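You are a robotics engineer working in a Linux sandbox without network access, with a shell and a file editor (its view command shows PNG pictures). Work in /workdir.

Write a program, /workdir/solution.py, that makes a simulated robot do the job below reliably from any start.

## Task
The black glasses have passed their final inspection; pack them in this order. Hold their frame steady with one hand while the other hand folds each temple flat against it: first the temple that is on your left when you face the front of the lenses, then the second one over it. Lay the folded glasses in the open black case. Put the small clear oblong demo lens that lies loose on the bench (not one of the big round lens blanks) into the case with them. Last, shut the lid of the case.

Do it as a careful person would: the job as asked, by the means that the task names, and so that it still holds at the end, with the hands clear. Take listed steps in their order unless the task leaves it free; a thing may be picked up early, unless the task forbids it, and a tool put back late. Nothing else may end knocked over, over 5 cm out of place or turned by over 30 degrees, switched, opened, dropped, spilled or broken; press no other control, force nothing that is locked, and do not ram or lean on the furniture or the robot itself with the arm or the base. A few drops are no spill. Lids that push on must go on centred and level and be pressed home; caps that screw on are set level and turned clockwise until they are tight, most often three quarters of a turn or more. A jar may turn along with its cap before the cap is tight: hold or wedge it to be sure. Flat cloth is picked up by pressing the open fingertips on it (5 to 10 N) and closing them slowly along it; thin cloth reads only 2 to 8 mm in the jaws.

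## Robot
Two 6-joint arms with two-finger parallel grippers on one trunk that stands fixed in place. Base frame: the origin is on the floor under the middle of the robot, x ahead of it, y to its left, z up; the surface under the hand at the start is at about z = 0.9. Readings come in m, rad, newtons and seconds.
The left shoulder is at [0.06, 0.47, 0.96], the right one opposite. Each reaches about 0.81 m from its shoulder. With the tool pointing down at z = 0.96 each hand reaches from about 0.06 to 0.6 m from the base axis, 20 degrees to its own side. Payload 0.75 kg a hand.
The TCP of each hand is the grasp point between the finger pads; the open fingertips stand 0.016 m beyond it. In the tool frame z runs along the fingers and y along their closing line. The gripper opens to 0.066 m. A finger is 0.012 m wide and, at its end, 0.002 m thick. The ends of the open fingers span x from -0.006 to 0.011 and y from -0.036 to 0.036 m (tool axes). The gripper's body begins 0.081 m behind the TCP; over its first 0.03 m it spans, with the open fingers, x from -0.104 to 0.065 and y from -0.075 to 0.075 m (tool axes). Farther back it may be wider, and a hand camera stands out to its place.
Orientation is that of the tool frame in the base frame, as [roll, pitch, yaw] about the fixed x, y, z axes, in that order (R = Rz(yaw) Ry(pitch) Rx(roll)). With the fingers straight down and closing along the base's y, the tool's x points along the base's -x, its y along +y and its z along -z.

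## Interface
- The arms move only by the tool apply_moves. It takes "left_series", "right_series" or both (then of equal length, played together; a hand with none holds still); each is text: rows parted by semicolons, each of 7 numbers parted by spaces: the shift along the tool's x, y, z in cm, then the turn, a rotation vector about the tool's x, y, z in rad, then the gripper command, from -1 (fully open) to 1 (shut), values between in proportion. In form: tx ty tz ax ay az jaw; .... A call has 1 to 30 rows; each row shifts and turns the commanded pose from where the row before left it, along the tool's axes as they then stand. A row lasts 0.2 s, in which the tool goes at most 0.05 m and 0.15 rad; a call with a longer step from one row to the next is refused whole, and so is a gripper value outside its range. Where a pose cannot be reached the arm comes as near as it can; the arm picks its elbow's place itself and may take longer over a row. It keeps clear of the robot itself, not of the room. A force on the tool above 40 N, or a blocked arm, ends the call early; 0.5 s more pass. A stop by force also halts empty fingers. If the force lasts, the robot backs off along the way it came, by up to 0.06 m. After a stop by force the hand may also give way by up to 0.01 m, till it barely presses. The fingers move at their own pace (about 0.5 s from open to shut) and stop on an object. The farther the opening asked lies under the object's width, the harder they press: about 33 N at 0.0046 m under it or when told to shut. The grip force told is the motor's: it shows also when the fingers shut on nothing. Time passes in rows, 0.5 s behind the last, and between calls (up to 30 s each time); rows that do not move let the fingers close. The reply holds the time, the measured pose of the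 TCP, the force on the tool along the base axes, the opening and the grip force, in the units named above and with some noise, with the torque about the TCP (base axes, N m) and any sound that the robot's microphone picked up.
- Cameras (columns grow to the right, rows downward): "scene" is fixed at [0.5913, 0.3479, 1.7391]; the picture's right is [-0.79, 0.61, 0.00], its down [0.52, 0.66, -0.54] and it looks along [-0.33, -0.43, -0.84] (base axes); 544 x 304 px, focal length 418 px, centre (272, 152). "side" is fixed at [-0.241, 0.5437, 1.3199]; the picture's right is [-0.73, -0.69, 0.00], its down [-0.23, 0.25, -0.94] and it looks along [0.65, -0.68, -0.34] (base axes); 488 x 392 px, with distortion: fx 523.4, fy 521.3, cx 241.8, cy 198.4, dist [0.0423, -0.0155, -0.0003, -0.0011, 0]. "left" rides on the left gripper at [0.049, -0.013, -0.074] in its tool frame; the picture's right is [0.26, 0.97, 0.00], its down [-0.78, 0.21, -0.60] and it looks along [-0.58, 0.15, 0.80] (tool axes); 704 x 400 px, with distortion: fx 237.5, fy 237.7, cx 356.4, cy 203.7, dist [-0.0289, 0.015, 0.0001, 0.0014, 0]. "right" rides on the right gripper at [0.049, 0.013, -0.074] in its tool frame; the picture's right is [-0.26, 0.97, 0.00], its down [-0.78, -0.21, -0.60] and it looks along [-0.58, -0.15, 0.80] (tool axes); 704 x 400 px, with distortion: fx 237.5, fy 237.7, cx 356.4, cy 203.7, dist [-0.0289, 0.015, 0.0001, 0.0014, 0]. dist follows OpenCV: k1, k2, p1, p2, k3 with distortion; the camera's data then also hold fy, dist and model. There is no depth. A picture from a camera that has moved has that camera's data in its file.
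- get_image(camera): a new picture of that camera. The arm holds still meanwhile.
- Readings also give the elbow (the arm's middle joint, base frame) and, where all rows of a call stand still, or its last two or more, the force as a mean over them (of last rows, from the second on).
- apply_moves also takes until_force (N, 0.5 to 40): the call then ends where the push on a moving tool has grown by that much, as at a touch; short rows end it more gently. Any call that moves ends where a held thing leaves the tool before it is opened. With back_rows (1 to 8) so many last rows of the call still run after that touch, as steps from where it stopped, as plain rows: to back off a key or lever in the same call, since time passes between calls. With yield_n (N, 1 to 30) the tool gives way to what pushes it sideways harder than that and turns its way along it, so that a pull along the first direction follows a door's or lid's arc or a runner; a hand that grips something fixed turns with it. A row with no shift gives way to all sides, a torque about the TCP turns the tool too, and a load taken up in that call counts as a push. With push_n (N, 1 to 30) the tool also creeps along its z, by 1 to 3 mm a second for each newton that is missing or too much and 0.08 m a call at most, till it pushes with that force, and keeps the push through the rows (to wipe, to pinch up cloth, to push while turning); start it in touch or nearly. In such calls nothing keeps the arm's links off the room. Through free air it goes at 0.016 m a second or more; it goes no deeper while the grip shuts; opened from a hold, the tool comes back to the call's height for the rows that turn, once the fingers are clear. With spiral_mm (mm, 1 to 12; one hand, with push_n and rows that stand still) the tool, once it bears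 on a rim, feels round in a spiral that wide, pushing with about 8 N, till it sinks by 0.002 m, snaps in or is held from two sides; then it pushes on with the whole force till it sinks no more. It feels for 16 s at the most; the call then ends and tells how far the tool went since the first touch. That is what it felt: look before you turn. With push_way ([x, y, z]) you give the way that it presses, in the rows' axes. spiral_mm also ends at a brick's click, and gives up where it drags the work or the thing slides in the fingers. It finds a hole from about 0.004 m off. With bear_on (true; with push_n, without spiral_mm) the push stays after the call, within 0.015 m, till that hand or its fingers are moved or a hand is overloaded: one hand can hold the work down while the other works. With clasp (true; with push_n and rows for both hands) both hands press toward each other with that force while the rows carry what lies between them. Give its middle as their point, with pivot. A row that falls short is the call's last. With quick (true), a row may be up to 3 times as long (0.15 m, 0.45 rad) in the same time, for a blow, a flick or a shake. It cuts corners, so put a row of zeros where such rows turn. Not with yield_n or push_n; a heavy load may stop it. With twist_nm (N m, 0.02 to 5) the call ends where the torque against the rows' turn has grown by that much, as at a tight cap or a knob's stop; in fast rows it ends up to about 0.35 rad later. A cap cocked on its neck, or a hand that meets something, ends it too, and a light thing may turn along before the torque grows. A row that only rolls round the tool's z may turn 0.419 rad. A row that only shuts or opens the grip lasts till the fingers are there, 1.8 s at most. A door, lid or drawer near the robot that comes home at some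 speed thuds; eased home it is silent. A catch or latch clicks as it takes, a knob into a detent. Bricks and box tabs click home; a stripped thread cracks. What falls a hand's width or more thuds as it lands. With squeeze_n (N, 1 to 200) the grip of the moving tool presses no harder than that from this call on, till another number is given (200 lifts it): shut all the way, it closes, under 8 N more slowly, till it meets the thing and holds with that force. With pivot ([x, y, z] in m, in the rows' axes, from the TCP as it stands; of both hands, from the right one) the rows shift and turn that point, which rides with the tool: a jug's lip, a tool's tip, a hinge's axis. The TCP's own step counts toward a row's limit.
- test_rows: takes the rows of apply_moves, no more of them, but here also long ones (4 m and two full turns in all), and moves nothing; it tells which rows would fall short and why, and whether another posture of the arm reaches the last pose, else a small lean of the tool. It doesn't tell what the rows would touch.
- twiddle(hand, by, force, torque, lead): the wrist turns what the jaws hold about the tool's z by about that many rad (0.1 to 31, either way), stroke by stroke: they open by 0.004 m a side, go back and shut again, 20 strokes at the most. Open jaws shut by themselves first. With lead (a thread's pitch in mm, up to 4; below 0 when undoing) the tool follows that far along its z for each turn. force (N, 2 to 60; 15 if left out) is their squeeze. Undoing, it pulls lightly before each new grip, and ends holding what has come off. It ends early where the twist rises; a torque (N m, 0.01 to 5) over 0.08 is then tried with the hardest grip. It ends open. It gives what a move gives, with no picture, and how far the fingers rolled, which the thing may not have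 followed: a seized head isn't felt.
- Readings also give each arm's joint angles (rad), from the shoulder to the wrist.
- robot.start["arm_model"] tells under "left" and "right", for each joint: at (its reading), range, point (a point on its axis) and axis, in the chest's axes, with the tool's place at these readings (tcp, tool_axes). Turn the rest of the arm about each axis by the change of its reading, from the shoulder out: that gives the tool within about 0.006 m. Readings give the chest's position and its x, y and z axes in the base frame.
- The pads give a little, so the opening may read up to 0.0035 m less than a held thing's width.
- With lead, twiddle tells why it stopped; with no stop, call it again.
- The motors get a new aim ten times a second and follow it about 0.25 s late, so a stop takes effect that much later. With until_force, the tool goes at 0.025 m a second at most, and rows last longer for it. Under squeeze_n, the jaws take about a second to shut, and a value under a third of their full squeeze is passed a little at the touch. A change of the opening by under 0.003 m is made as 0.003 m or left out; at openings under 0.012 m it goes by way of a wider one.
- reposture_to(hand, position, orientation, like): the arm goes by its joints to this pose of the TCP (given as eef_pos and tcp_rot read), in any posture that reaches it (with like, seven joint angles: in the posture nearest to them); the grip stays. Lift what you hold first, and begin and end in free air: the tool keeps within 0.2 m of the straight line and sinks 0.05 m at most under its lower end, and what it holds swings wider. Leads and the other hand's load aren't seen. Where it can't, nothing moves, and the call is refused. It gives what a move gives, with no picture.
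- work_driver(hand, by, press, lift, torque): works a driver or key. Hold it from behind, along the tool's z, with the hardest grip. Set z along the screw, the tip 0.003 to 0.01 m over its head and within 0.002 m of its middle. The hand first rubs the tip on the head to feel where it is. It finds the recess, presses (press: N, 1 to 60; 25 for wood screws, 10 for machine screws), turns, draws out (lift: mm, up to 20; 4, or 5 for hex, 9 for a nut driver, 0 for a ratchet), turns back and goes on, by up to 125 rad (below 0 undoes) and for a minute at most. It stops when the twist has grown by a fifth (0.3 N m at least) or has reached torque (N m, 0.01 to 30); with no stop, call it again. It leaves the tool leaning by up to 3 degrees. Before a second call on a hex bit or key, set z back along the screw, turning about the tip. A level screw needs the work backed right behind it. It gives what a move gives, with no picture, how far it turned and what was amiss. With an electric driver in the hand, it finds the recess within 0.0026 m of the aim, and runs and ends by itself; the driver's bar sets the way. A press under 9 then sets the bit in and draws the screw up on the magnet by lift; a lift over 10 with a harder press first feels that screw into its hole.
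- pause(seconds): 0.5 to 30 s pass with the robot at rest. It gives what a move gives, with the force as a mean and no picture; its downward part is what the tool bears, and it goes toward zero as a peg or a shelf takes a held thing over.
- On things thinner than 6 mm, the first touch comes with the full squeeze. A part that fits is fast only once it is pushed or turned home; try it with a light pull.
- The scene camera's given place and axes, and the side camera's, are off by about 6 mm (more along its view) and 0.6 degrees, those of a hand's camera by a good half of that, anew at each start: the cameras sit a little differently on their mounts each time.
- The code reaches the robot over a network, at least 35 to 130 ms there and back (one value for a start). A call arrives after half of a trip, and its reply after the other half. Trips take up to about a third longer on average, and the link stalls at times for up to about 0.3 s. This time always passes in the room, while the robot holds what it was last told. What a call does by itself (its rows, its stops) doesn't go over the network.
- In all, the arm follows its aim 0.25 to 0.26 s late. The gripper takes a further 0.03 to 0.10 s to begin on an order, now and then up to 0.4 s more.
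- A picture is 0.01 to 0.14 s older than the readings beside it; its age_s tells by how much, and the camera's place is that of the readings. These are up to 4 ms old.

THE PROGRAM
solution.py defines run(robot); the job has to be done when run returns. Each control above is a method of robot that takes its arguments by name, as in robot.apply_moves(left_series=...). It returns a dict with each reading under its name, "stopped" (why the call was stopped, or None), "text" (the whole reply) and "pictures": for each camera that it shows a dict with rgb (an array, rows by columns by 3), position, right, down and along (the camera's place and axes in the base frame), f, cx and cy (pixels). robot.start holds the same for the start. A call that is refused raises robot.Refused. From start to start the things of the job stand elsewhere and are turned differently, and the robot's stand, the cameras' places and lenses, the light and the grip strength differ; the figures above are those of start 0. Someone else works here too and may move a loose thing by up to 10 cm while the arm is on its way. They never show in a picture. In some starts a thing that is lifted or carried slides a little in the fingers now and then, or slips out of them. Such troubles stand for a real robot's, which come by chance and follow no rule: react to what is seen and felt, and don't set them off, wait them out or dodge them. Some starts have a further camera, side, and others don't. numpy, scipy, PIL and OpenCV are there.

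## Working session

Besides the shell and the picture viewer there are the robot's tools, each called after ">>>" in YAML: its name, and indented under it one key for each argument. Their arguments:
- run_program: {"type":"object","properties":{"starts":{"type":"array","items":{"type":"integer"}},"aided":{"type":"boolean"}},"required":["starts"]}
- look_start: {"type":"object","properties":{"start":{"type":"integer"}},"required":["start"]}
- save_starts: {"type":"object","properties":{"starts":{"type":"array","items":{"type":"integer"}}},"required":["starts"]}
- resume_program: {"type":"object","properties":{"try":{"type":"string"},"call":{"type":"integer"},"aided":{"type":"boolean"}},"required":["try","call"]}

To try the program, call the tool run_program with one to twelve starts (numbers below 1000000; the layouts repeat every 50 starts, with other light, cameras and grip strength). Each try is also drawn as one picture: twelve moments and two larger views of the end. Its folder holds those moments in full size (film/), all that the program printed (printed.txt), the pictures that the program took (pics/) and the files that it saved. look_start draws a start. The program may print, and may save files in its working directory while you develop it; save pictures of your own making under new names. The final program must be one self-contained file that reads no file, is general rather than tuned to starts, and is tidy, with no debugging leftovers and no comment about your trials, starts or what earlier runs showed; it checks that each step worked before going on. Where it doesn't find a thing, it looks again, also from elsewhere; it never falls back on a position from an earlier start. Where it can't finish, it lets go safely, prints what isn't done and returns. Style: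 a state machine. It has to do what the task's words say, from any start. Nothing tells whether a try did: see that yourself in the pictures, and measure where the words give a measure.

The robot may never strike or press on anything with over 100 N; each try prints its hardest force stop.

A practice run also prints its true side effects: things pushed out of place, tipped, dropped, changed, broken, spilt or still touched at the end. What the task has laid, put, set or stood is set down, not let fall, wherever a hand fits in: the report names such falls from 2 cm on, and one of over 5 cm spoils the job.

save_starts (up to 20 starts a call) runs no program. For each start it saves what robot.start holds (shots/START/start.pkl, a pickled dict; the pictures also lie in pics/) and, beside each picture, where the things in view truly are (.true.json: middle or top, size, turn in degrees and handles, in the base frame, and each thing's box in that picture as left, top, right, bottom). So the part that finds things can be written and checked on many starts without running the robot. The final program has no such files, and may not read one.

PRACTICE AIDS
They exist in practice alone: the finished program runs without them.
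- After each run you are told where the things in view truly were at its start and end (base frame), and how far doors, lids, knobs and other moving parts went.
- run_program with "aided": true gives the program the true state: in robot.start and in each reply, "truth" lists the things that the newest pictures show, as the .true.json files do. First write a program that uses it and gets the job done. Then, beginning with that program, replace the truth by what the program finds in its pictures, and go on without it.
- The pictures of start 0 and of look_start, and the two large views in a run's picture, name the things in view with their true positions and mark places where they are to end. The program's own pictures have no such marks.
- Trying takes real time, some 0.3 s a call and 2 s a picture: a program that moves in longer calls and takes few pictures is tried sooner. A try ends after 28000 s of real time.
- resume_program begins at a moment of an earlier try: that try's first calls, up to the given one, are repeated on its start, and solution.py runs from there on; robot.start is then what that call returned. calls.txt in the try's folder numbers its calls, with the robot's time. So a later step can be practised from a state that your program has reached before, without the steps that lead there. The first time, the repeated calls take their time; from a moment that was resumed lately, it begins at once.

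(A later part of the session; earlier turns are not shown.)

>>> run_program:
  starts: [4011,4012,4013,4014,4015,4016,4017,4018,4019,4020,4021,4022]

```text
start 4011: the program ran to its end; ended at 386 s after 210 calls; force stops 0; side effects: none; picture: runs/055_start4011/film.png
truly, at the start (base frame, m): glasses middle [0.424, -0.037, 0.918], turned -95.0 degrees; left temple middle [0.501, 0.026, 0.907], turned to 0.0 degrees (shut 0.0, open 89.0); right temple middle [0.488, -0.113, 0.907], turned to 0.0 degrees (shut 0.0, open 89.0); black glasses case top [0.507, 0.305, 0.903], turned -8.0 degrees; demo lens middle [0.532, -0.277, 0.902], turned -110.0 degrees; glasses case middle [0.507, 0.307, 0.915], turned -8.0 degrees; black case lid middle [0.518, 0.382, 0.946], turned to 138.0 degrees (shut 0.0, open 138.0); lens cloth middle [0.462, -0.575, 0.901], its own corners [[0.45, -0.501, 0.903], [0.398, -0.615, 0.902], [0.473, -0.647, 0.903], [0.523, -0.534, 0.9]], 97% lying open; order card middle [0.641, -0.467, 1.148], turned -89.0 degrees; used lens block middle [0.534, -0.605, 0.904], turned -90.0 degrees
truly, at the end (base frame, m): glasses middle [0.51, 0.31, 0.921], turned 173.0 degrees; left temple middle [0.511, 0.299, 0.91], turned to 89.0 degrees (shut 0.0, open 89.0); right temple middle [0.506, 0.296, 0.91], turned to 85.2 degrees (shut 0.0, open 89.0); black glasses case top [0.507, 0.3, 0.903], turned -8.0 degrees; demo lens middle [0.505, 0.286, 0.911], turned 173.0 degrees; glasses case middle [0.507, 0.301, 0.915], turned -8.0 degrees; black case lid middle [0.507, 0.301, 0.944], turned to 0.2 degrees (shut 0.0, open 138.0); lens cloth middle [0.462, -0.575, 0.901], its own corners [[0.45, -0.501, 0.903], [0.398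, -0.615, 0.902], [0.473, -0.647, 0.903], [0.523, -0.534, 0.9]], 97% lying open; order card middle [0.641, -0.467, 1.148], turned -89.0 degrees; used lens block middle [0.534, -0.605, 0.904], turned -90.0 degrees
truly, parts that move: left temple turns from 0 (shut) to 89 (open) degrees: 0 at the start, 0 to 89 on the way, 89 at the end; right temple turns from 0 (shut) to 89 (open) degrees: 0 at the start, 0 to 85.2 on the way, 85.2 at the end; black case lid turns from 0 (shut) to 138 (open) degrees: 138 at the start, 0.2 to 138 on the way, 0.2 at the end; spray button slides from 0 (shut) to 5 (open) mm: -0 at the start, -0 to -0 on the way, -0 at the end; pliers handle turns from 0 (shut) to 30 (open) degrees: 0 at the start, 0 to 0 on the way, 0 at the end; edger window slides from 0 (shut) to 200 (open) mm: -0 at the start, -0 to -0 on the way, -0 at the end
The glasses and the lens are packed, and the case is shut.

start 4012: the program ran to its end; ended at 330 s after 178 calls; force stops 0; side effects: none; picture: runs/055_start4012/film.png
truly, at the start (base frame, m): glasses middle [0.316, -0.021, 0.918], turned -98.0 degrees; left temple middle [0.397, 0.038, 0.907], turned to 0.0 degrees (shut 0.0, open 89.0); right temple middle [0.376, -0.101, 0.907], turned to 0.0 degrees (shut 0.0, open 89.0); black glasses case top [0.368, 0.175, 0.903], turned 147.0 degrees; demo lens middle [0.392, -0.151, 0.902], turned -174.0 degrees; glasses case middle [0.367, 0.174, 0.915], turned 147.0 degrees; black case lid middle [0.326, 0.11, 0.946], turned to 138.0 degrees (shut 0.0, open 138.0); spray button middle [0.57, 0.064, 0.982], slid to -0.0 (shut 0.0, open 0.005); lens envelope middle [0.547, -0.12, 0.9], turned -92.0 degrees; lens envelope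 middle [0.548, -0.028, 0.9], turned -92.0 degrees; lens spray middle [0.57, 0.064, 0.938], turned -90.0 degrees; lid middle [0.656, 0.0, 1.037], turned -82.0 degrees; rinse bottle middle [0.656, 0.0, 0.97], turned -82.0 degrees; precision screwdriver middle [0.609, 0.022, 0.904], turned -29.0 degrees
truly, at the end (base frame, m): glasses middle [0.374, 0.188, 0.921], turned 146.0 degrees; left temple middle [0.37, 0.178, 0.91], turned to 89.0 degrees (shut 0.0, open 89.0); right temple middle [0.364, 0.177, 0.91], turned to 85.2 degrees (shut 0.0, open 89.0); black glasses case top [0.37, 0.182, 0.903], turned 147.0 degrees; demo lens middle [0.36, 0.166, 0.911], turned -32.0 degrees; glasses case middle [0.369, 0.18, 0.915], turned 147.0 degrees; black case lid middle [0.369, 0.181, 0.944], turned to 0.2 degrees (shut 0.0, open 138.0); lens cloth middle [0.362, -0.625, 0.901], its own corners [[0.35, -0.551, 0.903], [0.298, -0.665, 0.902], [0.373, -0.697, 0.903], [0.422, -0.584, 0.9]], 97% lying open; order card middle [0.541, -0.517, 1.148], turned -89.0 degrees; paper towel middle [0.467, 0.59, 0.902], its own corners [[0.383, 0.703, 0.904], [0.374, 0.485, 0.901], [0.551, 0.477, 0.9], [0.56, 0.696, 0.9]], 100% lying open; used lens block middle [0.434, -0.655, 0.904], turned -90.0 degrees; lens envelope middle [0.547, -0.12, 0.9], turned -92.0 degrees
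truly, parts that move: left temple turns from 0 (shut) to 89 (open) degrees: 0 at the start, 0 to 89 on the way, 89 at the end; right temple turns from 0 (shut) to 89 (open) degrees: 0 at the start, 0 to 85.2 on the way, 85.2 at the end; black case lid turns from 0 (shut) to 138 (open) degrees: 138 at the start, 0.2 to 138 on the way, 0.2 at the end; spray button slides from 0 (shut) to 5 (open) mm: -0 at the start, -0 to -0 on the way, -0 at the end; pliers handle turns from 0 (shut) to 30 (open) degrees: 0 at the start, 0 to 0 on the way, 0 at the end
The glasses and the lens are packed, and the case is shut.

start 4013: the program ran to its end; ended at 336 s after 178 calls; force stops 0; side effects: none; picture: runs/055_start4013/film.png
truly, at the start (base frame, m): glasses middle [0.291, -0.03, 0.918], turned -105.0 degrees; left temple middle [0.378, 0.018, 0.907], turned to 0.0 degrees (shut 0.0, open 89.0); right temple middle [0.341, -0.116, 0.907], turned to 0.0 degrees (shut 0.0, open 89.0); black glasses case top [0.44, 0.222, 0.903], turned -137.0 degrees; demo lens middle [0.38, -0.287, 0.902], turned 13.0 degrees; glasses case middle [0.441, 0.221, 0.915], turned -137.0 degrees; black case lid middle [0.493, 0.166, 0.946], turned to 138.0 degrees (shut 0.0, open 138.0); order card middle [0.541, -0.467, 1.148], turned -89.0 degrees; lens cloth middle [0.362, -0.575, 0.901], its own corners [[0.35, -0.501, 0.903], [0.298, -0.615, 0.902], [0.373, -0.647, 0.903], [0.423, -0.534, 0.9]], 97% lying open; used lens block middle [0.434, -0.605, 0.904], turned -90.0 degrees; spray button middle [0.57, 0.114, 0.982], slid to -0.0 (shut 0.0, open 0.005); lens spray middle [0.57, 0.114, 0.938], turned -90.0 degrees; lens envelope middle [0.548, 0.022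, 0.9], turned -92.0 degrees; lid middle [0.656, 0.05, 1.037], turned -82.0 degrees; lens envelope middle [0.547, -0.07, 0.9], turned -91.0 degrees; precision screwdriver middle [0.609, 0.072, 0.904], turned -29.0 degrees
truly, at the end (base frame, m): glasses middle [0.423, 0.233, 0.921], turned -137.0 degrees; left temple middle [0.432, 0.227, 0.91], turned to 89.0 degrees (shut 0.0, open 89.0); right temple middle [0.432, 0.221, 0.91], turned to 85.2 degrees (shut 0.0, open 89.0); black glasses case top [0.433, 0.229, 0.903], turned -136.0 degrees; demo lens middle [0.445, 0.216, 0.911], turned 45.0 degrees; glasses case middle [0.434, 0.228, 0.915], turned -136.0 degrees; black case lid middle [0.434, 0.229, 0.944], turned to 0.2 degrees (shut 0.0, open 138.0); lens cloth middle [0.362, -0.575, 0.901], its own corners [[0.35, -0.501, 0.903], [0.298, -0.615, 0.902], [0.373, -0.647, 0.903], [0.423, -0.534, 0.9]], 97% lying open; order card middle [0.541, -0.467, 1.148], turned -89.0 degrees; used lens block middle [0.434, -0.605, 0.904], turned -90.0 degrees; paper towel middle [0.467, 0.641, 0.902], its own corners [[0.383, 0.753, 0.904], [0.374, 0.535, 0.901], [0.55, 0.527, 0.9], [0.56, 0.746, 0.9]], 100% lying open; spray button middle [0.57, 0.114, 0.982], slid to -0.0 (shut 0.0, open 0.005); lens spray middle [0.57, 0.114, 0.938], turned -90.0 degrees
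truly, parts that move: left temple turns from 0 (shut) to 89 (open) degrees: 0 at the start, 0 to 89 on the way, 89 at the end; right temple turns from 0 (shut) to 89 (open) degrees: 0 at the start, 0 to 85.2 on the way, 85.2 at the end; black case lid turns from 0 (shut) to 138 (open) degrees: 138 at the start, 0.2 to 138 on the way, 0.2 at the end; spray button slides from 0 (shut) to 5 (open) mm: -0 at the start, -0 to -0 on the way, -0 at the end; pliers handle turns from 0 (shut) to 30 (open) degrees: 0 at the start, 0 to 0 on the way, 0 at the end; edger start button slides from 0 (shut) to 2 (open) mm: -0 at the start, -0 to -0 on the way, -0 at the end
The glasses and the lens are packed, and the case is shut.

start 4014: the program ran to its end; ended at 351 s after 189 calls; force stops 0; side effects: none; picture: runs/055_start4014/film.png
truly, at the start (base frame, m): glasses middle [0.295, -0.096, 0.918], turned -94.0 degrees; left temple middle [0.37, -0.031, 0.907], turned to 0.0 degrees (shut 0.0, open 89.0); right temple middle [0.361, -0.171, 0.907], turned to 0.0 degrees (shut 0.0, open 89.0); black glasses case top [0.376, 0.2, 0.903], turned 63.0 degrees; demo lens middle [0.398, -0.357, 0.902], turned 54.0 degrees; glasses case middle [0.375, 0.201, 0.915], turned 63.0 degrees; black case lid middle [0.307, 0.235, 0.946], turned to 138.0 degrees (shut 0.0, open 138.0); spray button middle [0.57, 0.014, 0.982], slid to -0.0 (shut 0.0, open 0.005); lens envelope middle [0.547, -0.17, 0.9], turned -92.0 degrees; lens envelope middle [0.548, -0.078, 0.9], turned -92.0 degrees; lens spray middle [0.57, 0.014, 0.938], turned -90.0 degrees; lid middle [0.656, -0.05, 1.037], turned -82.0 degrees
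truly, at the end (base frame, m): glasses middle [0.397, 0.189, 0.921], turned 62.0 degrees; left temple middle [0.387, 0.193, 0.91], turned to 89.0 degrees (shut 0.0, open 89.0); right temple middle [0.386, 0.199, 0.91], turned to 85.2 degrees (shut 0.0, open 89.0); black glasses case top [0.387, 0.192, 0.903], turned 63.0 degrees; demo lens middle [0.37, 0.198, 0.91], turned -117.0 degrees; glasses case middle [0.386, 0.193, 0.915], turned 63.0 degrees; black case lid middle [0.386, 0.193, 0.944], turned to -0.0 degrees (shut 0.0, open 138.0); paper towel middle [0.467, 0.54, 0.902], its own corners [[0.383, 0.653, 0.904], [0.374, 0.435, 0.901], [0.551, 0.427, 0.9], [0.56, 0.646, 0.9]], 100% lying open; order card middle [0.541, -0.567, 1.148], turned -89.0 degrees; lens cloth middle [0.362, -0.675, 0.901], its own corners [[0.35, -0.601, 0.903], [0.298, -0.715, 0.902], [0.373, -0.747, 0.903], [0.422, -0.634, 0.9]], 97% lying open; lens envelope middle [0.547, -0.17, 0.9], turned -92.0 degrees; used lens block middle [0.434, -0.705, 0.904], turned -90.0 degrees; backing strip middle [0.634, -0.296, 0.9], turned -94.0 degrees; pliers handle middle [0.639, -0.295, 0.905], turned to 0.0 degrees (shut 0.0, open 30.0)
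truly, parts that move: left temple turns from 0 (shut) to 89 (open) degrees: 0 at the start, 0 to 89 on the way, 89 at the end; right temple turns from 0 (shut) to 89 (open) degrees: 0 at the start, 0 to 85.2 on the way, 85.2 at the end; black case lid turns from 0 (shut) to 138 (open) degrees: 138 at the start, -0 to 138 on the way, -0 at the end; spray button slides from 0 (shut) to 5 (open) mm: -0 at the start, -0 to -0 on the way, -0 at the end; pliers handle turns from 0 (shut) to 30 (open) degrees: 0 at the start, 0 to 0 on the way, 0 at the end; edger window slides from 0 (shut) to 200 (open) mm: -0 at the start, -0 to -0 on the way, -0 at the end
The glasses and the lens are packed, and the case is shut.

start 4015: the program ran to its end; ended at 402 s after 211 calls; force stops 0; side effects: none; picture: runs/055_start4015/film.png
truly, at the start (base frame, m): glasses middle [0.492, -0.064, 0.918], turned 107.0 degrees; left temple middle [0.444, -0.151, 0.907], turned to 0.0 degrees (shut 0.0, open 89.0); right temple middle [0.404, -0.017, 0.907], turned to 0.0 degrees (shut 0.0, open 89.0); black glasses case top [0.507, 0.21, 0.903], turned -92.0 degrees; demo lens middle [0.414, -0.197, 0.902], turned 173.0 degrees; glasses case middle [0.509, 0.21, 0.915], turned -92.0 degrees; black case lid middle [0.584, 0.208, 0.946], turned to 138.0 degrees (shut 0.0, open 138.0); spray button middle [0.62, 0.064, 0.982], slid to -0.0 (shut 0.0, open 0.005); lens envelope middle [0.597, -0.12, 0.9], turned -91.0 degrees; lens envelope middle [0.598, -0.028, 0.9], turned -92.0 degrees; lens spray middle [0.62, 0.064, 0.938], turned -90.0 degrees
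truly, at the end (base frame, m): glasses middle [0.525, 0.207, 0.921], turned 90.0 degrees; left temple middle [0.514, 0.205, 0.91], turned to 89.0 degrees (shut 0.0, open 89.0); right temple middle [0.51, 0.209, 0.91], turned to 85.2 degrees (shut 0.0, open 89.0); black glasses case top [0.511, 0.207, 0.903], turned -93.0 degrees; demo lens middle [0.498, 0.207, 0.911], turned 92.0 degrees; glasses case middle [0.512, 0.207, 0.915], turned -93.0 degrees; black case lid middle [0.512, 0.207, 0.944], turned to 0.2 degrees (shut 0.0, open 138.0); lens cloth middle [0.412, -0.625, 0.901], its own corners [[0.4, -0.551, 0.903], [0.348, -0.665, 0.902], [0.423, -0.697, 0.903], [0.473, -0.584, 0.9]], 97% lying open; order card middle [0.591, -0.517, 1.148], turned -89.0 degrees; paper towel middle [0.517, 0.591, 0.902], its own corners [[0.433, 0.703, 0.904], [0.424, 0.485, 0.901], [0.6, 0.477, 0.9], [0.61, 0.696, 0.9]], 100% lying open; used lens block middle [0.484, -0.655, 0.904], turned -90.0 degrees
truly, parts that move: left temple turns from 0 (shut) to 89 (open) degrees: 0 at the start, 0 to 89 on the way, 89 at the end; right temple turns from 0 (shut) to 89 (open) degrees: 0 at the start, 0 to 85.2 on the way, 85.2 at the end; black case lid turns from 0 (shut) to 138 (open) degrees: 138 at the start, 0.2 to 138 on the way, 0.2 at the end; spray button slides from 0 (shut) to 5 (open) mm: -0 at the start, -0 to -0 on the way, -0 at the end; pliers handle turns from 0 (shut) to 30 (open) degrees: 0 at the start, 0 to 0 on the way, 0 at the end; edger window slides from 0 (shut) to 200 (open) mm: -0 at the start, -0 to -0 on the way, -0 at the end
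The glasses and the lens are packed, and the case is shut.

start 4016: the program ran to its end; ended at 445 s after 243 calls; force stops 0; side effects: none; picture: runs/055_start4016/film.png
truly, at the start (base frame, m): glasses middle [0.374, -0.041, 0.918], turned -109.0 degrees; left temple middle [0.464, 0.001, 0.907], turned to 0.0 degrees (shut 0.0, open 89.0); right temple middle [0.418, -0.131, 0.907], turned to 0.0 degrees (shut 0.0, open 89.0); black glasses case top [0.507, 0.262, 0.903], turned -62.0 degrees; demo lens middle [0.451, -0.222, 0.902], turned 30.0 degrees; glasses case middle [0.508, 0.263, 0.915], turned -62.0 degrees; black case lid middle [0.575, 0.298, 0.946], turned to 138.0 degrees (shut 0.0, open 138.0); spray button middle [0.62, 0.064, 0.982], slid to -0.0 (shut 0.0, open 0.005); lens envelope middle [0.597, -0.12, 0.9], turned -92.0 degrees; lens envelope middle [0.598, -0.028, 0.9], turned -92.0 degrees; lens spray middle [0.62, 0.064, 0.938], turned -90.0 degrees
truly, at the end (base frame, m): glasses middle [0.503, 0.258, 0.921], turned -62.0 degrees; left temple middle [0.511, 0.265, 0.91], turned to 89.0 degrees (shut 0.0, open 89.0); right temple middle [0.517, 0.263, 0.91], turned to 85.2 degrees (shut 0.0, open 89.0); black glasses case top [0.512, 0.263, 0.903], turned -60.0 degrees; demo lens middle [0.529, 0.271, 0.91], turned -59.0 degrees; glasses case middle [0.514, 0.264, 0.915], turned -60.0 degrees; black case lid middle [0.513, 0.264, 0.944], turned to 0.2 degrees (shut 0.0, open 138.0); lens cloth middle [0.412, -0.625, 0.901], its own corners [[0.4, -0.551, 0.903], [0.348, -0.665, 0.902], [0.423, -0.697, 0.903], [0.472, -0.584, 0.9]], 97% lying open; order card middle [0.591, -0.517, 1.148],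 turned -89.0 degrees; paper towel middle [0.517, 0.59, 0.902], its own corners [[0.433, 0.703, 0.904], [0.424, 0.485, 0.901], [0.601, 0.477, 0.9], [0.61, 0.696, 0.9]], 100% lying open
truly, parts that move: left temple turns from 0 (shut) to 89 (open) degrees: 0 at the start, 0 to 89 on the way, 89 at the end; right temple turns from 0 (shut) to 89 (open) degrees: 0 at the start, 0 to 85.2 on the way, 85.2 at the end; black case lid turns from 0 (shut) to 138 (open) degrees: 138 at the start, 0.2 to 138 on the way, 0.2 at the end; spray button slides from 0 (shut) to 5 (open) mm: -0 at the start, -0 to -0 on the way, -0 at the end; pliers handle turns from 0 (shut) to 30 (open) degrees: 0 at the start, 0 to 0 on the way, 0 at the end; edger start button slides from 0 (shut) to 2 (open) mm: -0 at the start, -0 to -0 on the way, -0 at the end; edger window slides from 0 (shut) to 200 (open) mm: -0 at the start, -0 to -0 on the way, -0 at the end
TAKE_GLASSES: a move was cut short: stopped in row 4 (left hand): the held thing left the tool; the commanded pose is now the measured one
RECOVER: lost track of the glasses: slipped out of the fingers
FOLD_FIRST: a move was cut short: stopped in row 7 (left hand): the held thing left the tool; the commanded pose is now the measured one
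RECOVER: lost track of the glasses: slipped out of the fingers
The glasses and the lens are packed, and the case is shut.

start 4017: the program ran to its end; ended at 293 s after 150 calls; force stops 1, the hardest at 40 N; side effects: none; picture: runs/055_start4017/film.png
truly, at the start (base frame, m): glasses middle [0.438, -0.128, 0.918], turned 127.0 degrees; left temple middle [0.423, -0.227, 0.907], turned to 0.0 degrees (shut 0.0, open 89.0); right temple middle [0.339, -0.114, 0.907], turned to 0.0 degrees (shut 0.0, open 89.0); black glasses case top [0.369, 0.095, 0.903], turned -1.0 degrees; demo lens middle [0.37, -0.327, 0.902], turned 53.0 degrees; glasses case middle [0.369, 0.097, 0.915], turned -1.0 degrees; black case lid middle [0.371, 0.172, 0.946], turned to 138.0 degrees (shut 0.0, open 138.0); paper towel middle [0.467, 0.54, 0.902], its own corners [[0.383, 0.653, 0.904], [0.374, 0.435, 0.901], [0.551, 0.427, 0.9], [0.56, 0.646, 0.9]], 100% lying open; edger window middle [0.621, 0.547, 1.207], slid to -0.0 (shut 0.0, open 0.2); lens envelope middle [0.547, -0.17, 0.9], turned -92.0 degrees; lens envelope middle [0.548, -0.078, 0.9], turned -92.0 degrees; spray button middle [0.57, 0.014, 0.982], slid to -0.0 (shut 0.0, open 0.005); lid middle [0.656, -0.05, 1.037], turned -82.0 degrees; lens spray middle [0.57, 0.014, 0.938], turned -90.0 degrees; order card middle [0.541, -0.567, 1.148], turned -89.0 degrees; backing strip middle [0.634, -0.296, 0.9], turned -94.0 degrees
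truly, at the end (base frame, m): glasses middle [0.366, 0.1, 0.921], turned -180.0 degrees; left temple middle [0.368, 0.089, 0.91], turned to 89.0 degrees (shut 0.0, open 89.0); right temple middle [0.364, 0.085, 0.91], turned to 85.2 degrees (shut 0.0, open 89.0); black glasses case top [0.367, 0.084, 0.903], turned -2.0 degrees; demo lens middle [0.366, 0.071, 0.91], turned -177.0 degrees; glasses case middle [0.367, 0.086, 0.915], turned -2.0 degrees; black case lid middle [0.367, 0.085, 0.944], turned to -0.0 degrees (shut 0.0, open 138.0); paper towel middle [0.467, 0.54, 0.902], its own corners [[0.383, 0.653, 0.904], [0.374, 0.435, 0.901], [0.551, 0.427, 0.9], [0.56, 0.646, 0.9]], 100% lying open; order card middle [0.541, -0.567, 1.148], turned -89.0 degrees; lens cloth middle [0.362, -0.675, 0.901], its own corners [[0.35, -0.601, 0.903], [0.298, -0.715, 0.902], [0.373, -0.747, 0.903], [0.422, -0.634, 0.9]], 97% lying open; lens envelope middle [0.547, -0.17, 0.9], turned -92.0 degrees; used lens block middle [0.434, -0.705, 0.904], turned -90.0 degrees; edger window middle [0.621, 0.547, 1.207], slid to -0.0 (shut 0.0, open 0.2); backing strip middle [0.634, -0.296, 0.9], turned -94.0 degrees; pliers handle middle [0.639, -0.295, 0.905], turned to 0.0 degrees (shut 0.0, open 30.0)
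truly, parts that move: left temple turns from 0 (shut) to 89 (open) degrees: 0 at the start, 0 to 89 on the way, 89 at the end; right temple turns from 0 (shut) to 89 (open) degrees: 0 at the start, 0 to 85.2 on the way, 85.2 at the end; black case lid turns from 0 (shut) to 138 (open) degrees: 138 at the start, -0 to 138 on the way, -0 at the end; edger window slides from 0 (shut) to 200 (open) mm: -0 at the start, -0 to -0 on the way, -0 at the end; spray button slides from 0 (shut) to 5 (open) mm: -0 at the start, -0 to -0 on the way, -0 at the end; pliers handle turns from 0 (shut) to 30 (open) degrees: 0 at the start, 0 to 0 on the way, 0 at the end
The glasses and the lens are packed, and the case is shut.

start 4018: the program ran to its end; ended at 338 s after 191 calls; force stops 0; side effects: none; picture: runs/055_start4018/film.png
truly, at the start (base frame, m): glasses middle [0.358, -0.014, 0.918], turned -87.0 degrees; left temple middle [0.425, 0.06, 0.907], turned to 0.0 degrees (shut 0.0, open 89.0); right temple middle [0.433, -0.08, 0.907], turned to 0.0 degrees (shut 0.0, open 89.0); black glasses case top [0.493, 0.163, 0.903], turned 49.0 degrees; demo lens middle [0.483, -0.188, 0.902], turned -157.0 degrees; glasses case middle [0.492, 0.164, 0.915], turned 49.0 degrees; black case lid middle [0.435, 0.214, 0.946], turned to 138.0 degrees (shut 0.0, open 138.0); lens cloth middle [0.462, -0.575, 0.901], its own corners [[0.45, -0.501, 0.903], [0.398, -0.615, 0.902], [0.473, -0.647, 0.903], [0.523, -0.534, 0.9]], 97% lying open; order card middle [0.641, -0.467, 1.148], turned -89.0 degrees; used lens block middle [0.534, -0.605, 0.904], turned -90.0 degrees
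truly, at the end (base frame, m): glasses middle [0.494, 0.158, 0.921], turned 47.0 degrees; left temple middle [0.485, 0.164, 0.91], turned to 89.0 degrees (shut 0.0, open 89.0); right temple middle [0.485, 0.17, 0.91], turned to 85.1 degrees (shut 0.0, open 89.0); black glasses case top [0.49, 0.164, 0.903], turned 49.0 degrees; demo lens middle [0.475, 0.176, 0.911], turned 50.0 degrees; glasses case middle [0.489, 0.165, 0.915], turned 49.0 degrees; black case lid middle [0.49, 0.165, 0.944], turned to 0.2 degrees (shut 0.0, open 138.0); lens cloth middle [0.462, -0.575, 0.901], its own corners [[0.45, -0.501, 0.903], [0.398, -0.615, 0.902], [0.473, -0.647, 0.903], [0.523, -0.534, 0.9]], 97% lying open; order card middle [0.641, -0.467, 1.148], turned -89.0 degrees
truly, parts that move: left temple turns from 0 (shut) to 89 (open) degrees: 0 at the start, 0 to 89 on the way, 89 at the end; right temple turns from 0 (shut) to 89 (open) degrees: 0 at the start, 0 to 85.2 on the way, 85.1 at the end; black case lid turns from 0 (shut) to 138 (open) degrees: 138 at the start, 0.2 to 138 on the way, 0.2 at the end; spray button slides from 0 (shut) to 5 (open) mm: -0 at the start, -0 to -0 on the way, -0 at the end; pliers handle turns from 0 (shut) to 30 (open) degrees: 0 at the start, 0 to 0 on the way, 0 at the end
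CHECK_CASE: lost track of the demo lens: not seen in the case
Not made sure of: the demo lens did not show clearly in the case.

start 4019: the program ran to its end; ended at 345 s after 187 calls; force stops 0; side effects: none; picture: runs/055_start4019/film.png
truly, at the start (base frame, m): glasses middle [0.296, -0.111, 0.918], turned -79.0 degrees; left temple middle [0.353, -0.029, 0.907], turned to 0.0 degrees (shut 0.0, open 89.0); right temple middle [0.379, -0.167, 0.907], turned to 0.0 degrees (shut 0.0, open 89.0); black glasses case top [0.45, 0.189, 0.903], turned -26.0 degrees; demo lens middle [0.373, -0.2, 0.902], turned -30.0 degrees; glasses case middle [0.451, 0.19, 0.915], turned -26.0 degrees; black case lid middle [0.484, 0.258, 0.946], turned to 138.0 degrees (shut 0.0, open 138.0); spray button middle [0.57, 0.014, 0.982], slid to -0.0 (shut 0.0, open 0.005); lens envelope middle [0.548, -0.078, 0.9], turned -92.0 degrees; lens envelope middle [0.547, -0.17, 0.9], turned -91.0 degrees; lens spray middle [0.57, 0.014, 0.938], turned -90.0 degrees; lid middle [0.656, -0.05, 1.037], turned -82.0 degrees; rinse bottle middle [0.656, -0.05, 0.97], turned -82.0 degrees; precision screwdriver middle [0.609, -0.028, 0.904], turned -29.0 degrees
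truly, at the end (base frame, m): glasses middle [0.444, 0.178, 0.921], turned -28.0 degrees; left temple middle [0.447, 0.188, 0.91], turned to 89.0 degrees (shut 0.0, open 89.0); right temple middle [0.453, 0.19, 0.91], turned to 85.1 degrees (shut 0.0, open 89.0); black glasses case top [0.449, 0.185, 0.903], turned -27.0 degrees; demo lens middle [0.459, 0.2, 0.911], turned 155.0 degrees; glasses case middle [0.45, 0.186, 0.915], turned -27.0 degrees; black case lid middle [0.45, 0.186, 0.944], turned to 0.2 degrees (shut 0.0, open 138.0); paper towel middle [0.467, 0.541, 0.902], its own corners [[0.383, 0.653, 0.904], [0.374, 0.435, 0.901], [0.55, 0.427, 0.9], [0.56, 0.646, 0.9]], 100% lying open; order card middle [0.541, -0.567, 1.148], turned -89.0 degrees; lens cloth middle [0.362, -0.675, 0.901], its own corners [[0.35, -0.601, 0.903], [0.298, -0.715, 0.902], [0.373, -0.747, 0.903], [0.423, -0.634, 0.9]], 97% lying open; lens envelope middle [0.547, -0.17, 0.9], turned -91.0 degrees; edger window middle [0.621, 0.547, 1.207], slid to -0.0 (shut 0.0, open 0.2); backing strip middle [0.634, -0.296, 0.9], turned -94.0 degrees; pliers handle middle [0.639, -0.295, 0.905], turned to 0.0 degrees (shut 0.0, open 30.0)
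truly, parts that move: left temple turns from 0 (shut) to 89 (open) degrees: 0 at the start, 0 to 89 on the way, 89 at the end; right temple turns from 0 (shut) to 89 (open) degrees: 0 at the start, 0 to 85.2 on the way, 85.1 at the end; black case lid turns from 0 (shut) to 138 (open) degrees: 138 at the start, 0.2 to 138 on the way, 0.2 at the end; spray button slides from 0 (shut) to 5 (open) mm: -0 at the start, -0 to -0 on the way, -0 at the end; pliers handle turns from 0 (shut) to 30 (open) degrees: 0 at the start, 0 to 0 on the way, 0 at the end; edger window slides from 0 (shut) to 200 (open) mm: -0 at the start, -0 to -0 on the way, -0 at the end; edger start button slides from 0 (shut) to 2 (open) mm: -0 at the start, -0 to -0 on the way, -0 at the end
The glasses and the lens are packed, and the case is shut.

start 4020: the program ran to its end; ended at 475 s after 269 calls; force stops 0; side effects: none; picture: runs/055_start4020/film.png
truly, at the start (base frame, m): glasses middle [0.371, -0.027, 0.918], turned -46.0 degrees; left temple middle [0.374, 0.073, 0.907], turned to 0.0 degrees (shut 0.0, open 89.0); right temple middle [0.471, -0.029, 0.907], turned to 0.0 degrees (shut 0.0, open 89.0); black glasses case top [0.512, 0.16, 0.903], turned 169.0 degrees; demo lens middle [0.43, -0.227, 0.902], turned -114.0 degrees; glasses case middle [0.512, 0.158, 0.915], turned 169.0 degrees; black case lid middle [0.498, 0.084, 0.946], turned to 138.0 degrees (shut 0.0, open 138.0); spray button middle [0.62, 0.064, 0.982], slid to -0.0 (shut 0.0, open 0.005); lens envelope middle [0.597, -0.12, 0.9], turned -92.0 degrees; lens envelope middle [0.598, -0.028, 0.9], turned -92.0 degrees; lens spray middle [0.62, 0.064, 0.938], turned -90.0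 degrees
truly, at the end (base frame, m): glasses middle [0.509, 0.148, 0.921], turned -8.0 degrees; left temple middle [0.508, 0.159, 0.91], turned to 88.9 degrees (shut 0.0, open 89.0); right temple middle [0.513, 0.163, 0.91], turned to 85.0 degrees (shut 0.0, open 89.0); demo lens middle [0.515, 0.174, 0.911], turned 174.0 degrees; glasses case middle [0.512, 0.16, 0.915], turned 172.0 degrees; black case lid middle [0.512, 0.16, 0.944], turned to 0.2 degrees (shut 0.0, open 138.0); lens cloth middle [0.412, -0.625, 0.901], its own corners [[0.4, -0.551, 0.903], [0.348, -0.665, 0.902], [0.423, -0.697, 0.903], [0.472, -0.584, 0.9]], 97% lying open; paper towel middle [0.517, 0.59, 0.902], its own corners [[0.433, 0.703, 0.904], [0.424, 0.485, 0.901], [0.601, 0.477, 0.9], [0.61, 0.696, 0.9]], 100% lying open
truly, parts that move: left temple turns from 0 (shut) to 89 (open) degrees: 0 at the start, 0 to 89 on the way, 88.9 at the end; right temple turns from 0 (shut) to 89 (open) degrees: 0 at the start, 0 to 85.2 on the way, 85 at the end; black case lid turns from 0 (shut) to 138 (open) degrees: 138 at the start, 0.2 to 138 on the way, 0.2 at the end; spray button slides from 0 (shut) to 5 (open) mm: -0 at the start, -0 to -0 on the way, -0 at the end; pliers handle turns from 0 (shut) to 30 (open) degrees: 0 at the start, 0 to 0 on the way, 0 at the end
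STOW_LENS: a move was cut short: stopped in row 4 (left hand): the held thing left the tool; the commanded pose is now the measured one
RECOVER: lost track of the demo lens: slipped out of the fingers
The glasses and the lens are packed, and the case is shut.

start 4021: the program ran to its end; ended at 333 s after 171 calls; force stops 0; side effects: none; picture: runs/055_start4021/film.png
truly, at the start (base frame, m): glasses middle [0.398, 0.06, 0.918], turned -104.0 degrees; left temple middle [0.484, 0.111, 0.907], turned to 0.0 degrees (shut 0.0, open 89.0); right temple middle [0.451, -0.025, 0.907], turned to 0.0 degrees (shut 0.0, open 89.0); black glasses case top [0.45, 0.264, 0.903], turned -19.0 degrees; demo lens middle [0.476, -0.222, 0.902], turned -162.0 degrees; glasses case middle [0.45, 0.266, 0.915], turned -19.0 degrees; black case lid middle [0.475, 0.337, 0.946], turned to 138.0 degrees (shut 0.0, open 138.0); lens cloth middle [0.412, -0.525, 0.901], its own corners [[0.4, -0.451, 0.903], [0.348, -0.565, 0.902], [0.423, -0.597, 0.903], [0.473, -0.484, 0.9]], 97% lying open; order card middle [0.591, -0.417, 1.148], turned -89.0 degrees; used lens block middle [0.484, -0.555, 0.904], turned -90.0 degrees; spray button middle [0.62, 0.164, 0.982], slid to -0.0 (shut 0.0, open 0.005); lens spray middle [0.62, 0.164, 0.938], turned -90.0 degrees; lens envelope middle [0.598, 0.072, 0.9], turned -92.0 degrees
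truly, at the end (base frame, m): glasses middle [0.458, 0.273, 0.921], turned 160.0 degrees; left temple middle [0.457, 0.263, 0.91], turned to 89.0 degrees (shut 0.0, open 89.0); right temple middle [0.451, 0.26, 0.91], turned to 85.2 degrees (shut 0.0, open 89.0); black glasses case top [0.451, 0.262, 0.903], turned -19.0 degrees; demo lens middle [0.448, 0.249, 0.911], turned -18.0 degrees; glasses case middle [0.451, 0.264, 0.915], turned -19.0 degrees; black case lid middle [0.451, 0.263, 0.944], turned to 0.2 degrees (shut 0.0, open 138.0); lens cloth middle [0.412, -0.525, 0.901], its own corners [[0.4, -0.451, 0.903], [0.348, -0.565, 0.902], [0.423, -0.597, 0.903], [0.473, -0.484, 0.9]], 97% lying open; used lens block middle [0.484, -0.555, 0.904], turned -90.0 degrees; order card middle [0.591, -0.417, 1.148], turned -89.0 degrees; spray button middle [0.62, 0.164, 0.982], slid to -0.0 (shut 0.0, open 0.005)
truly, parts that move: left temple turns from 0 (shut) to 89 (open) degrees: 0 at the start, 0 to 89 on the way, 89 at the end; right temple turns from 0 (shut) to 89 (open) degrees: 0 at the start, 0 to 85.2 on the way, 85.2 at the end; black case lid turns from 0 (shut) to 138 (open) degrees: 138 at the start, 0.2 to 138 on the way, 0.2 at the end; spray button slides from 0 (shut) to 5 (open) mm: -0 at the start, -0 to -0 on the way, -0 at the end; pliers handle turns from 0 (shut) to 30 (open) degrees: 0 at the start, 0 to 0 on the way, 0 at the end; edger window slides from 0 (shut) to 200 (open) mm: -0 at the start, -0 to -0 on the way, -0 at the end
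The glasses and the lens are packed, and the case is shut.

start 4022: the program ran to its end; ended at 399 s after 235 calls; force stops 0; side effects: none; picture: runs/055_start4022/film.png
truly, at the start (base frame, m): glasses middle [0.305, -0.062, 0.918], turned -102.0 degrees; left temple middle [0.389, -0.008, 0.907], turned to 0.0 degrees (shut 0.0, open 89.0); right temple middle [0.361, -0.145, 0.907], turned to 0.0 degrees (shut 0.0, open 89.0); black glasses case top [0.411, 0.161, 0.903], turned -164.0 degrees; demo lens middle [0.364, -0.3, 0.902], turned 118.0 degrees; glasses case middle [0.411, 0.159, 0.915], turned -164.0 degrees; black case lid middle [0.432, 0.086, 0.946], turned to 138.0 degrees (shut 0.0, open 138.0); spray button middle [0.57, 0.014, 0.982], slid to -0.0 (shut 0.0, open 0.005); lens spray middle [0.57, 0.014, 0.938], turned -90.0 degrees; lens envelope middle [0.548, -0.078, 0.9], turned -92.0 degrees; lens envelope middle [0.547, -0.17, 0.9], turned -92.0 degrees; lid middle [0.656, -0.05, 1.037], turned -82.0 degrees; rinse bottle middle [0.656, -0.05, 0.97], turned -82.0 degrees; precision screwdriver middle [0.609, -0.028, 0.904], turned -29.0 degrees
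truly, at the end (base frame, m): glasses middle [0.409, 0.173, 0.921], turned -163.0 degrees; left temple middle [0.414, 0.164, 0.91], turned to 89.0 degrees (shut 0.0, open 89.0); right temple middle [0.411, 0.158, 0.91], turned to 85.2 degrees (shut 0.0, open 89.0); black glasses case top [0.408, 0.166, 0.903], turned -164.0 degrees; demo lens middle [0.412, 0.148, 0.911], turned -162.0 degrees; glasses case middle [0.408, 0.165, 0.915], turned -164.0 degrees; black case lid middle [0.408, 0.165, 0.944], turned to 0.2 degrees (shut 0.0, open 138.0); paper towel middle [0.467, 0.54, 0.902], its own corners [[0.383, 0.653, 0.904], [0.374, 0.435, 0.901], [0.551, 0.427, 0.9], [0.56, 0.646, 0.9]], 100% lying open; order card middle [0.541, -0.567, 1.148], turned -89.0 degrees; lens cloth middle [0.362, -0.675, 0.901], its own corners [[0.35, -0.601, 0.903], [0.298, -0.715, 0.902], [0.373, -0.747, 0.903], [0.422, -0.634, 0.9]], 97% lying open; lens envelope middle [0.547, -0.17, 0.9], turned -92.0 degrees; used lens block middle [0.434, -0.705, 0.904], turned -90.0 degrees; edger window middle [0.621, 0.547, 1.207], slid to -0.0 (shut 0.0, open 0.2); backing strip middle [0.634, -0.296, 0.9], turned -94.0 degrees; pliers handle middle [0.639, -0.295, 0.905], turned to 0.0 degrees (shut 0.0, open 30.0)
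truly, parts that move: left temple turns from 0 (shut) to 89 (open) degrees: 0 at the start, 0 to 89 on the way, 89 at the end; right temple turns from 0 (shut) to 89 (open) degrees: 0 at the start, 0 to 85.2 on the way, 85.2 at the end; black case lid turns from 0 (shut) to 138 (open) degrees: 138 at the start, 0.2 to 138 on the way, 0.2 at the end; spray button slides from 0 (shut) to 5 (open) mm: -0 at the start, -0 to -0 on the way, -0 at the end; pliers handle turns from 0 (shut) to 30 (open) degrees: 0 at the start, 0 to 0 on the way, 0 at the end; edger window slides from 0 (shut) to 200 (open) mm: -0 at the start, -0 to -0 on the way, -0 at the end
TAKE_GLASSES: a move was cut short: stopped in row 4 (left hand): the held thing left the tool; the commanded pose is now the measured one
RECOVER: lost track of the glasses: slipped out of the fingers
FOLD_FIRST: a move was cut short: stopped in row 5 (left hand): the held thing left the tool; the commanded pose is now the measured one
RECOVER: lost track of the glasses: slipped out of the fingers
The glasses and the lens are packed, and the case is shut.
```

```bash
cd /workdir/dev; grep -n -B7 -A4 STOPPED ../runs/055_start4017/trace.txt | cut -c1-200; grep -A14 "CHECK_CASE cpu" ../runs/055_start4018/trace.txt | tail -15 | cut -c1-170; echo; grep -l "passed its limit" ../runs/0[345]*/trace.txt | while read f; do echo $f $(grep -B2 "STOPPED.*passed its limit" $f | cut -c1-60 | tr '\n' '|'); done | cut -c1-260
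```

```text
32-  87  180   track Case [368.6  96.4 916.2] rot [-0.2  0.5 -0.7] ang [138.8] sup 0.74/483 newest 0.69/164
33-  87  180   packed Glasses [-1.7 12.9  5.7] rot [  -0.8    1.  -178.3] ang [88.8 85.4] 0.85
34-  87  180 TAKE_LENS cpu 50 | 
35-  87  180   errand right lean 20 
36-  89  185   track Lens [ 372.5 -327.9  902.5] rot [-0.2 -0.1 53.3] ang [] sup 0.78/80 newest 0.78/80
37-  92  188   track Lens [ 372.4 -328.1  902.3] rot [ 0.1 -0.  53.1] ang [] sup 0.85/160 newest 0.84/80
38-  94  191   bear depth 3.5 F 22.1 tips [ 379.1 -331.3  902.9] | 
39:  97  198 STOPPED stopped in row 2 (right hand): the force on the tool passed its limit at 40 N (the readings are from after the stop); the commanded pose is now the measured one
40- 100  202   grasp right 0.0512
41- 102  203   load Lens [10.3  0.  13.7] rot [-160.    0.   90.] ang [] sup 0.78/68 w 0.0512 
42- 102  203 STOW_LENS cpu 50 | 
43- 104  209   load Lens [10.3  0.  13.7] rot [-160.    0.   90.] ang [] sup 0.73/68 w 0.0512 
 141  245 CHECK_CASE cpu 50 | 
 147  254   track Case [492.2 166.5 913.8] rot [-0.1  0.1 48.8] ang [137.6] sup 0.58/365 newest 0.53/113
 147  254   lose Lens [479.9 177.8 919.1] rot [ -15.4  -14.1 -147.7] ang [] sup 0.31/240 not seen in the case
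 147  254 PRINT CHECK_CASE: lost track of the demo lens: not seen in the case
 147  254 RECOVER cpu 51 | 
 159  273   track Case [491.7 167.5 915. ] rot [-0.3 -0.1 48.6] ang [137.7] sup 0.59/337 newest 0.63/141
 159  273   found Lens [479.9 177.8 919.1] rot [ -15.4  -14.1 -147.7] ang [] sup 0.31/240
 159  273 RAISE_LID cpu 54 | 
 159  273   lidgrip goal 76 shift 0.000 phi 14 cant 36
 161  279   track Case [492.  166.8 913.6] rot [-0.2 -0.2 48.7] ang [137.7] sup 0.69/74 newest 0.69/74
 164  282   track Case [491. 167. 914.] rot [-0.1 -0.1 48.3] ang [137.1] sup 0.70/129 newest 0.68/55
 168  288   grasp left 0.0074
 177  306   lid Case [490.  167.6 914.6] rot [ 0.1 -0.  49. ] ang [73.4] sup 0.65/225
 177  306 SHUT_LID cpu 57 | 
 179  312   track Case [490.  167.6 914.6] rot [ 0.1 -0.  49. ] ang [73.4] sup 0.65/225 newest 0.35/53

../runs/036_start107/trace.txt 92 188 track Lens [ 371.6 -296.4 899.9] rot [ -0.2 | 97 193 track Lens [ 371.7 -296.4 900.6] rot [ -0.8 | 104 206 STOPPED stopped in row 2 (right hand): the force o|
../runs/040_start160/trace.txt 130 256 load Lens [-5.2 -0. 13.8] rot [170. 0. 90.] | 130 256 track Case [406.6 67.2 913.1] rot [ 1.4 -0.1 | 132 259 STOPPED stopped in row 4 (right hand): the force o| 132 259 PRINT STOW_LENS: a move was cut short: stopped in | 
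../runs/053_start4010/trace.txt 56 115 load Glasses [37.8 -4.2 18.3] rot [180. 0. -5| 56 115 FOLD_FIRST cpu 50 | | 57 118 STOPPED stopped in row 8 (left hand): the force on|
../runs/055_start4017/trace.txt 92 188 track Lens [ 372.4 -328.1 902.3] rot [ 0.1 -0. | 94 191 bear depth 3.5 F 22.1 tips [ 379.1 -331.3 902.9| 97 198 STOPPED stopped in row 2 (right hand): the force o|
```

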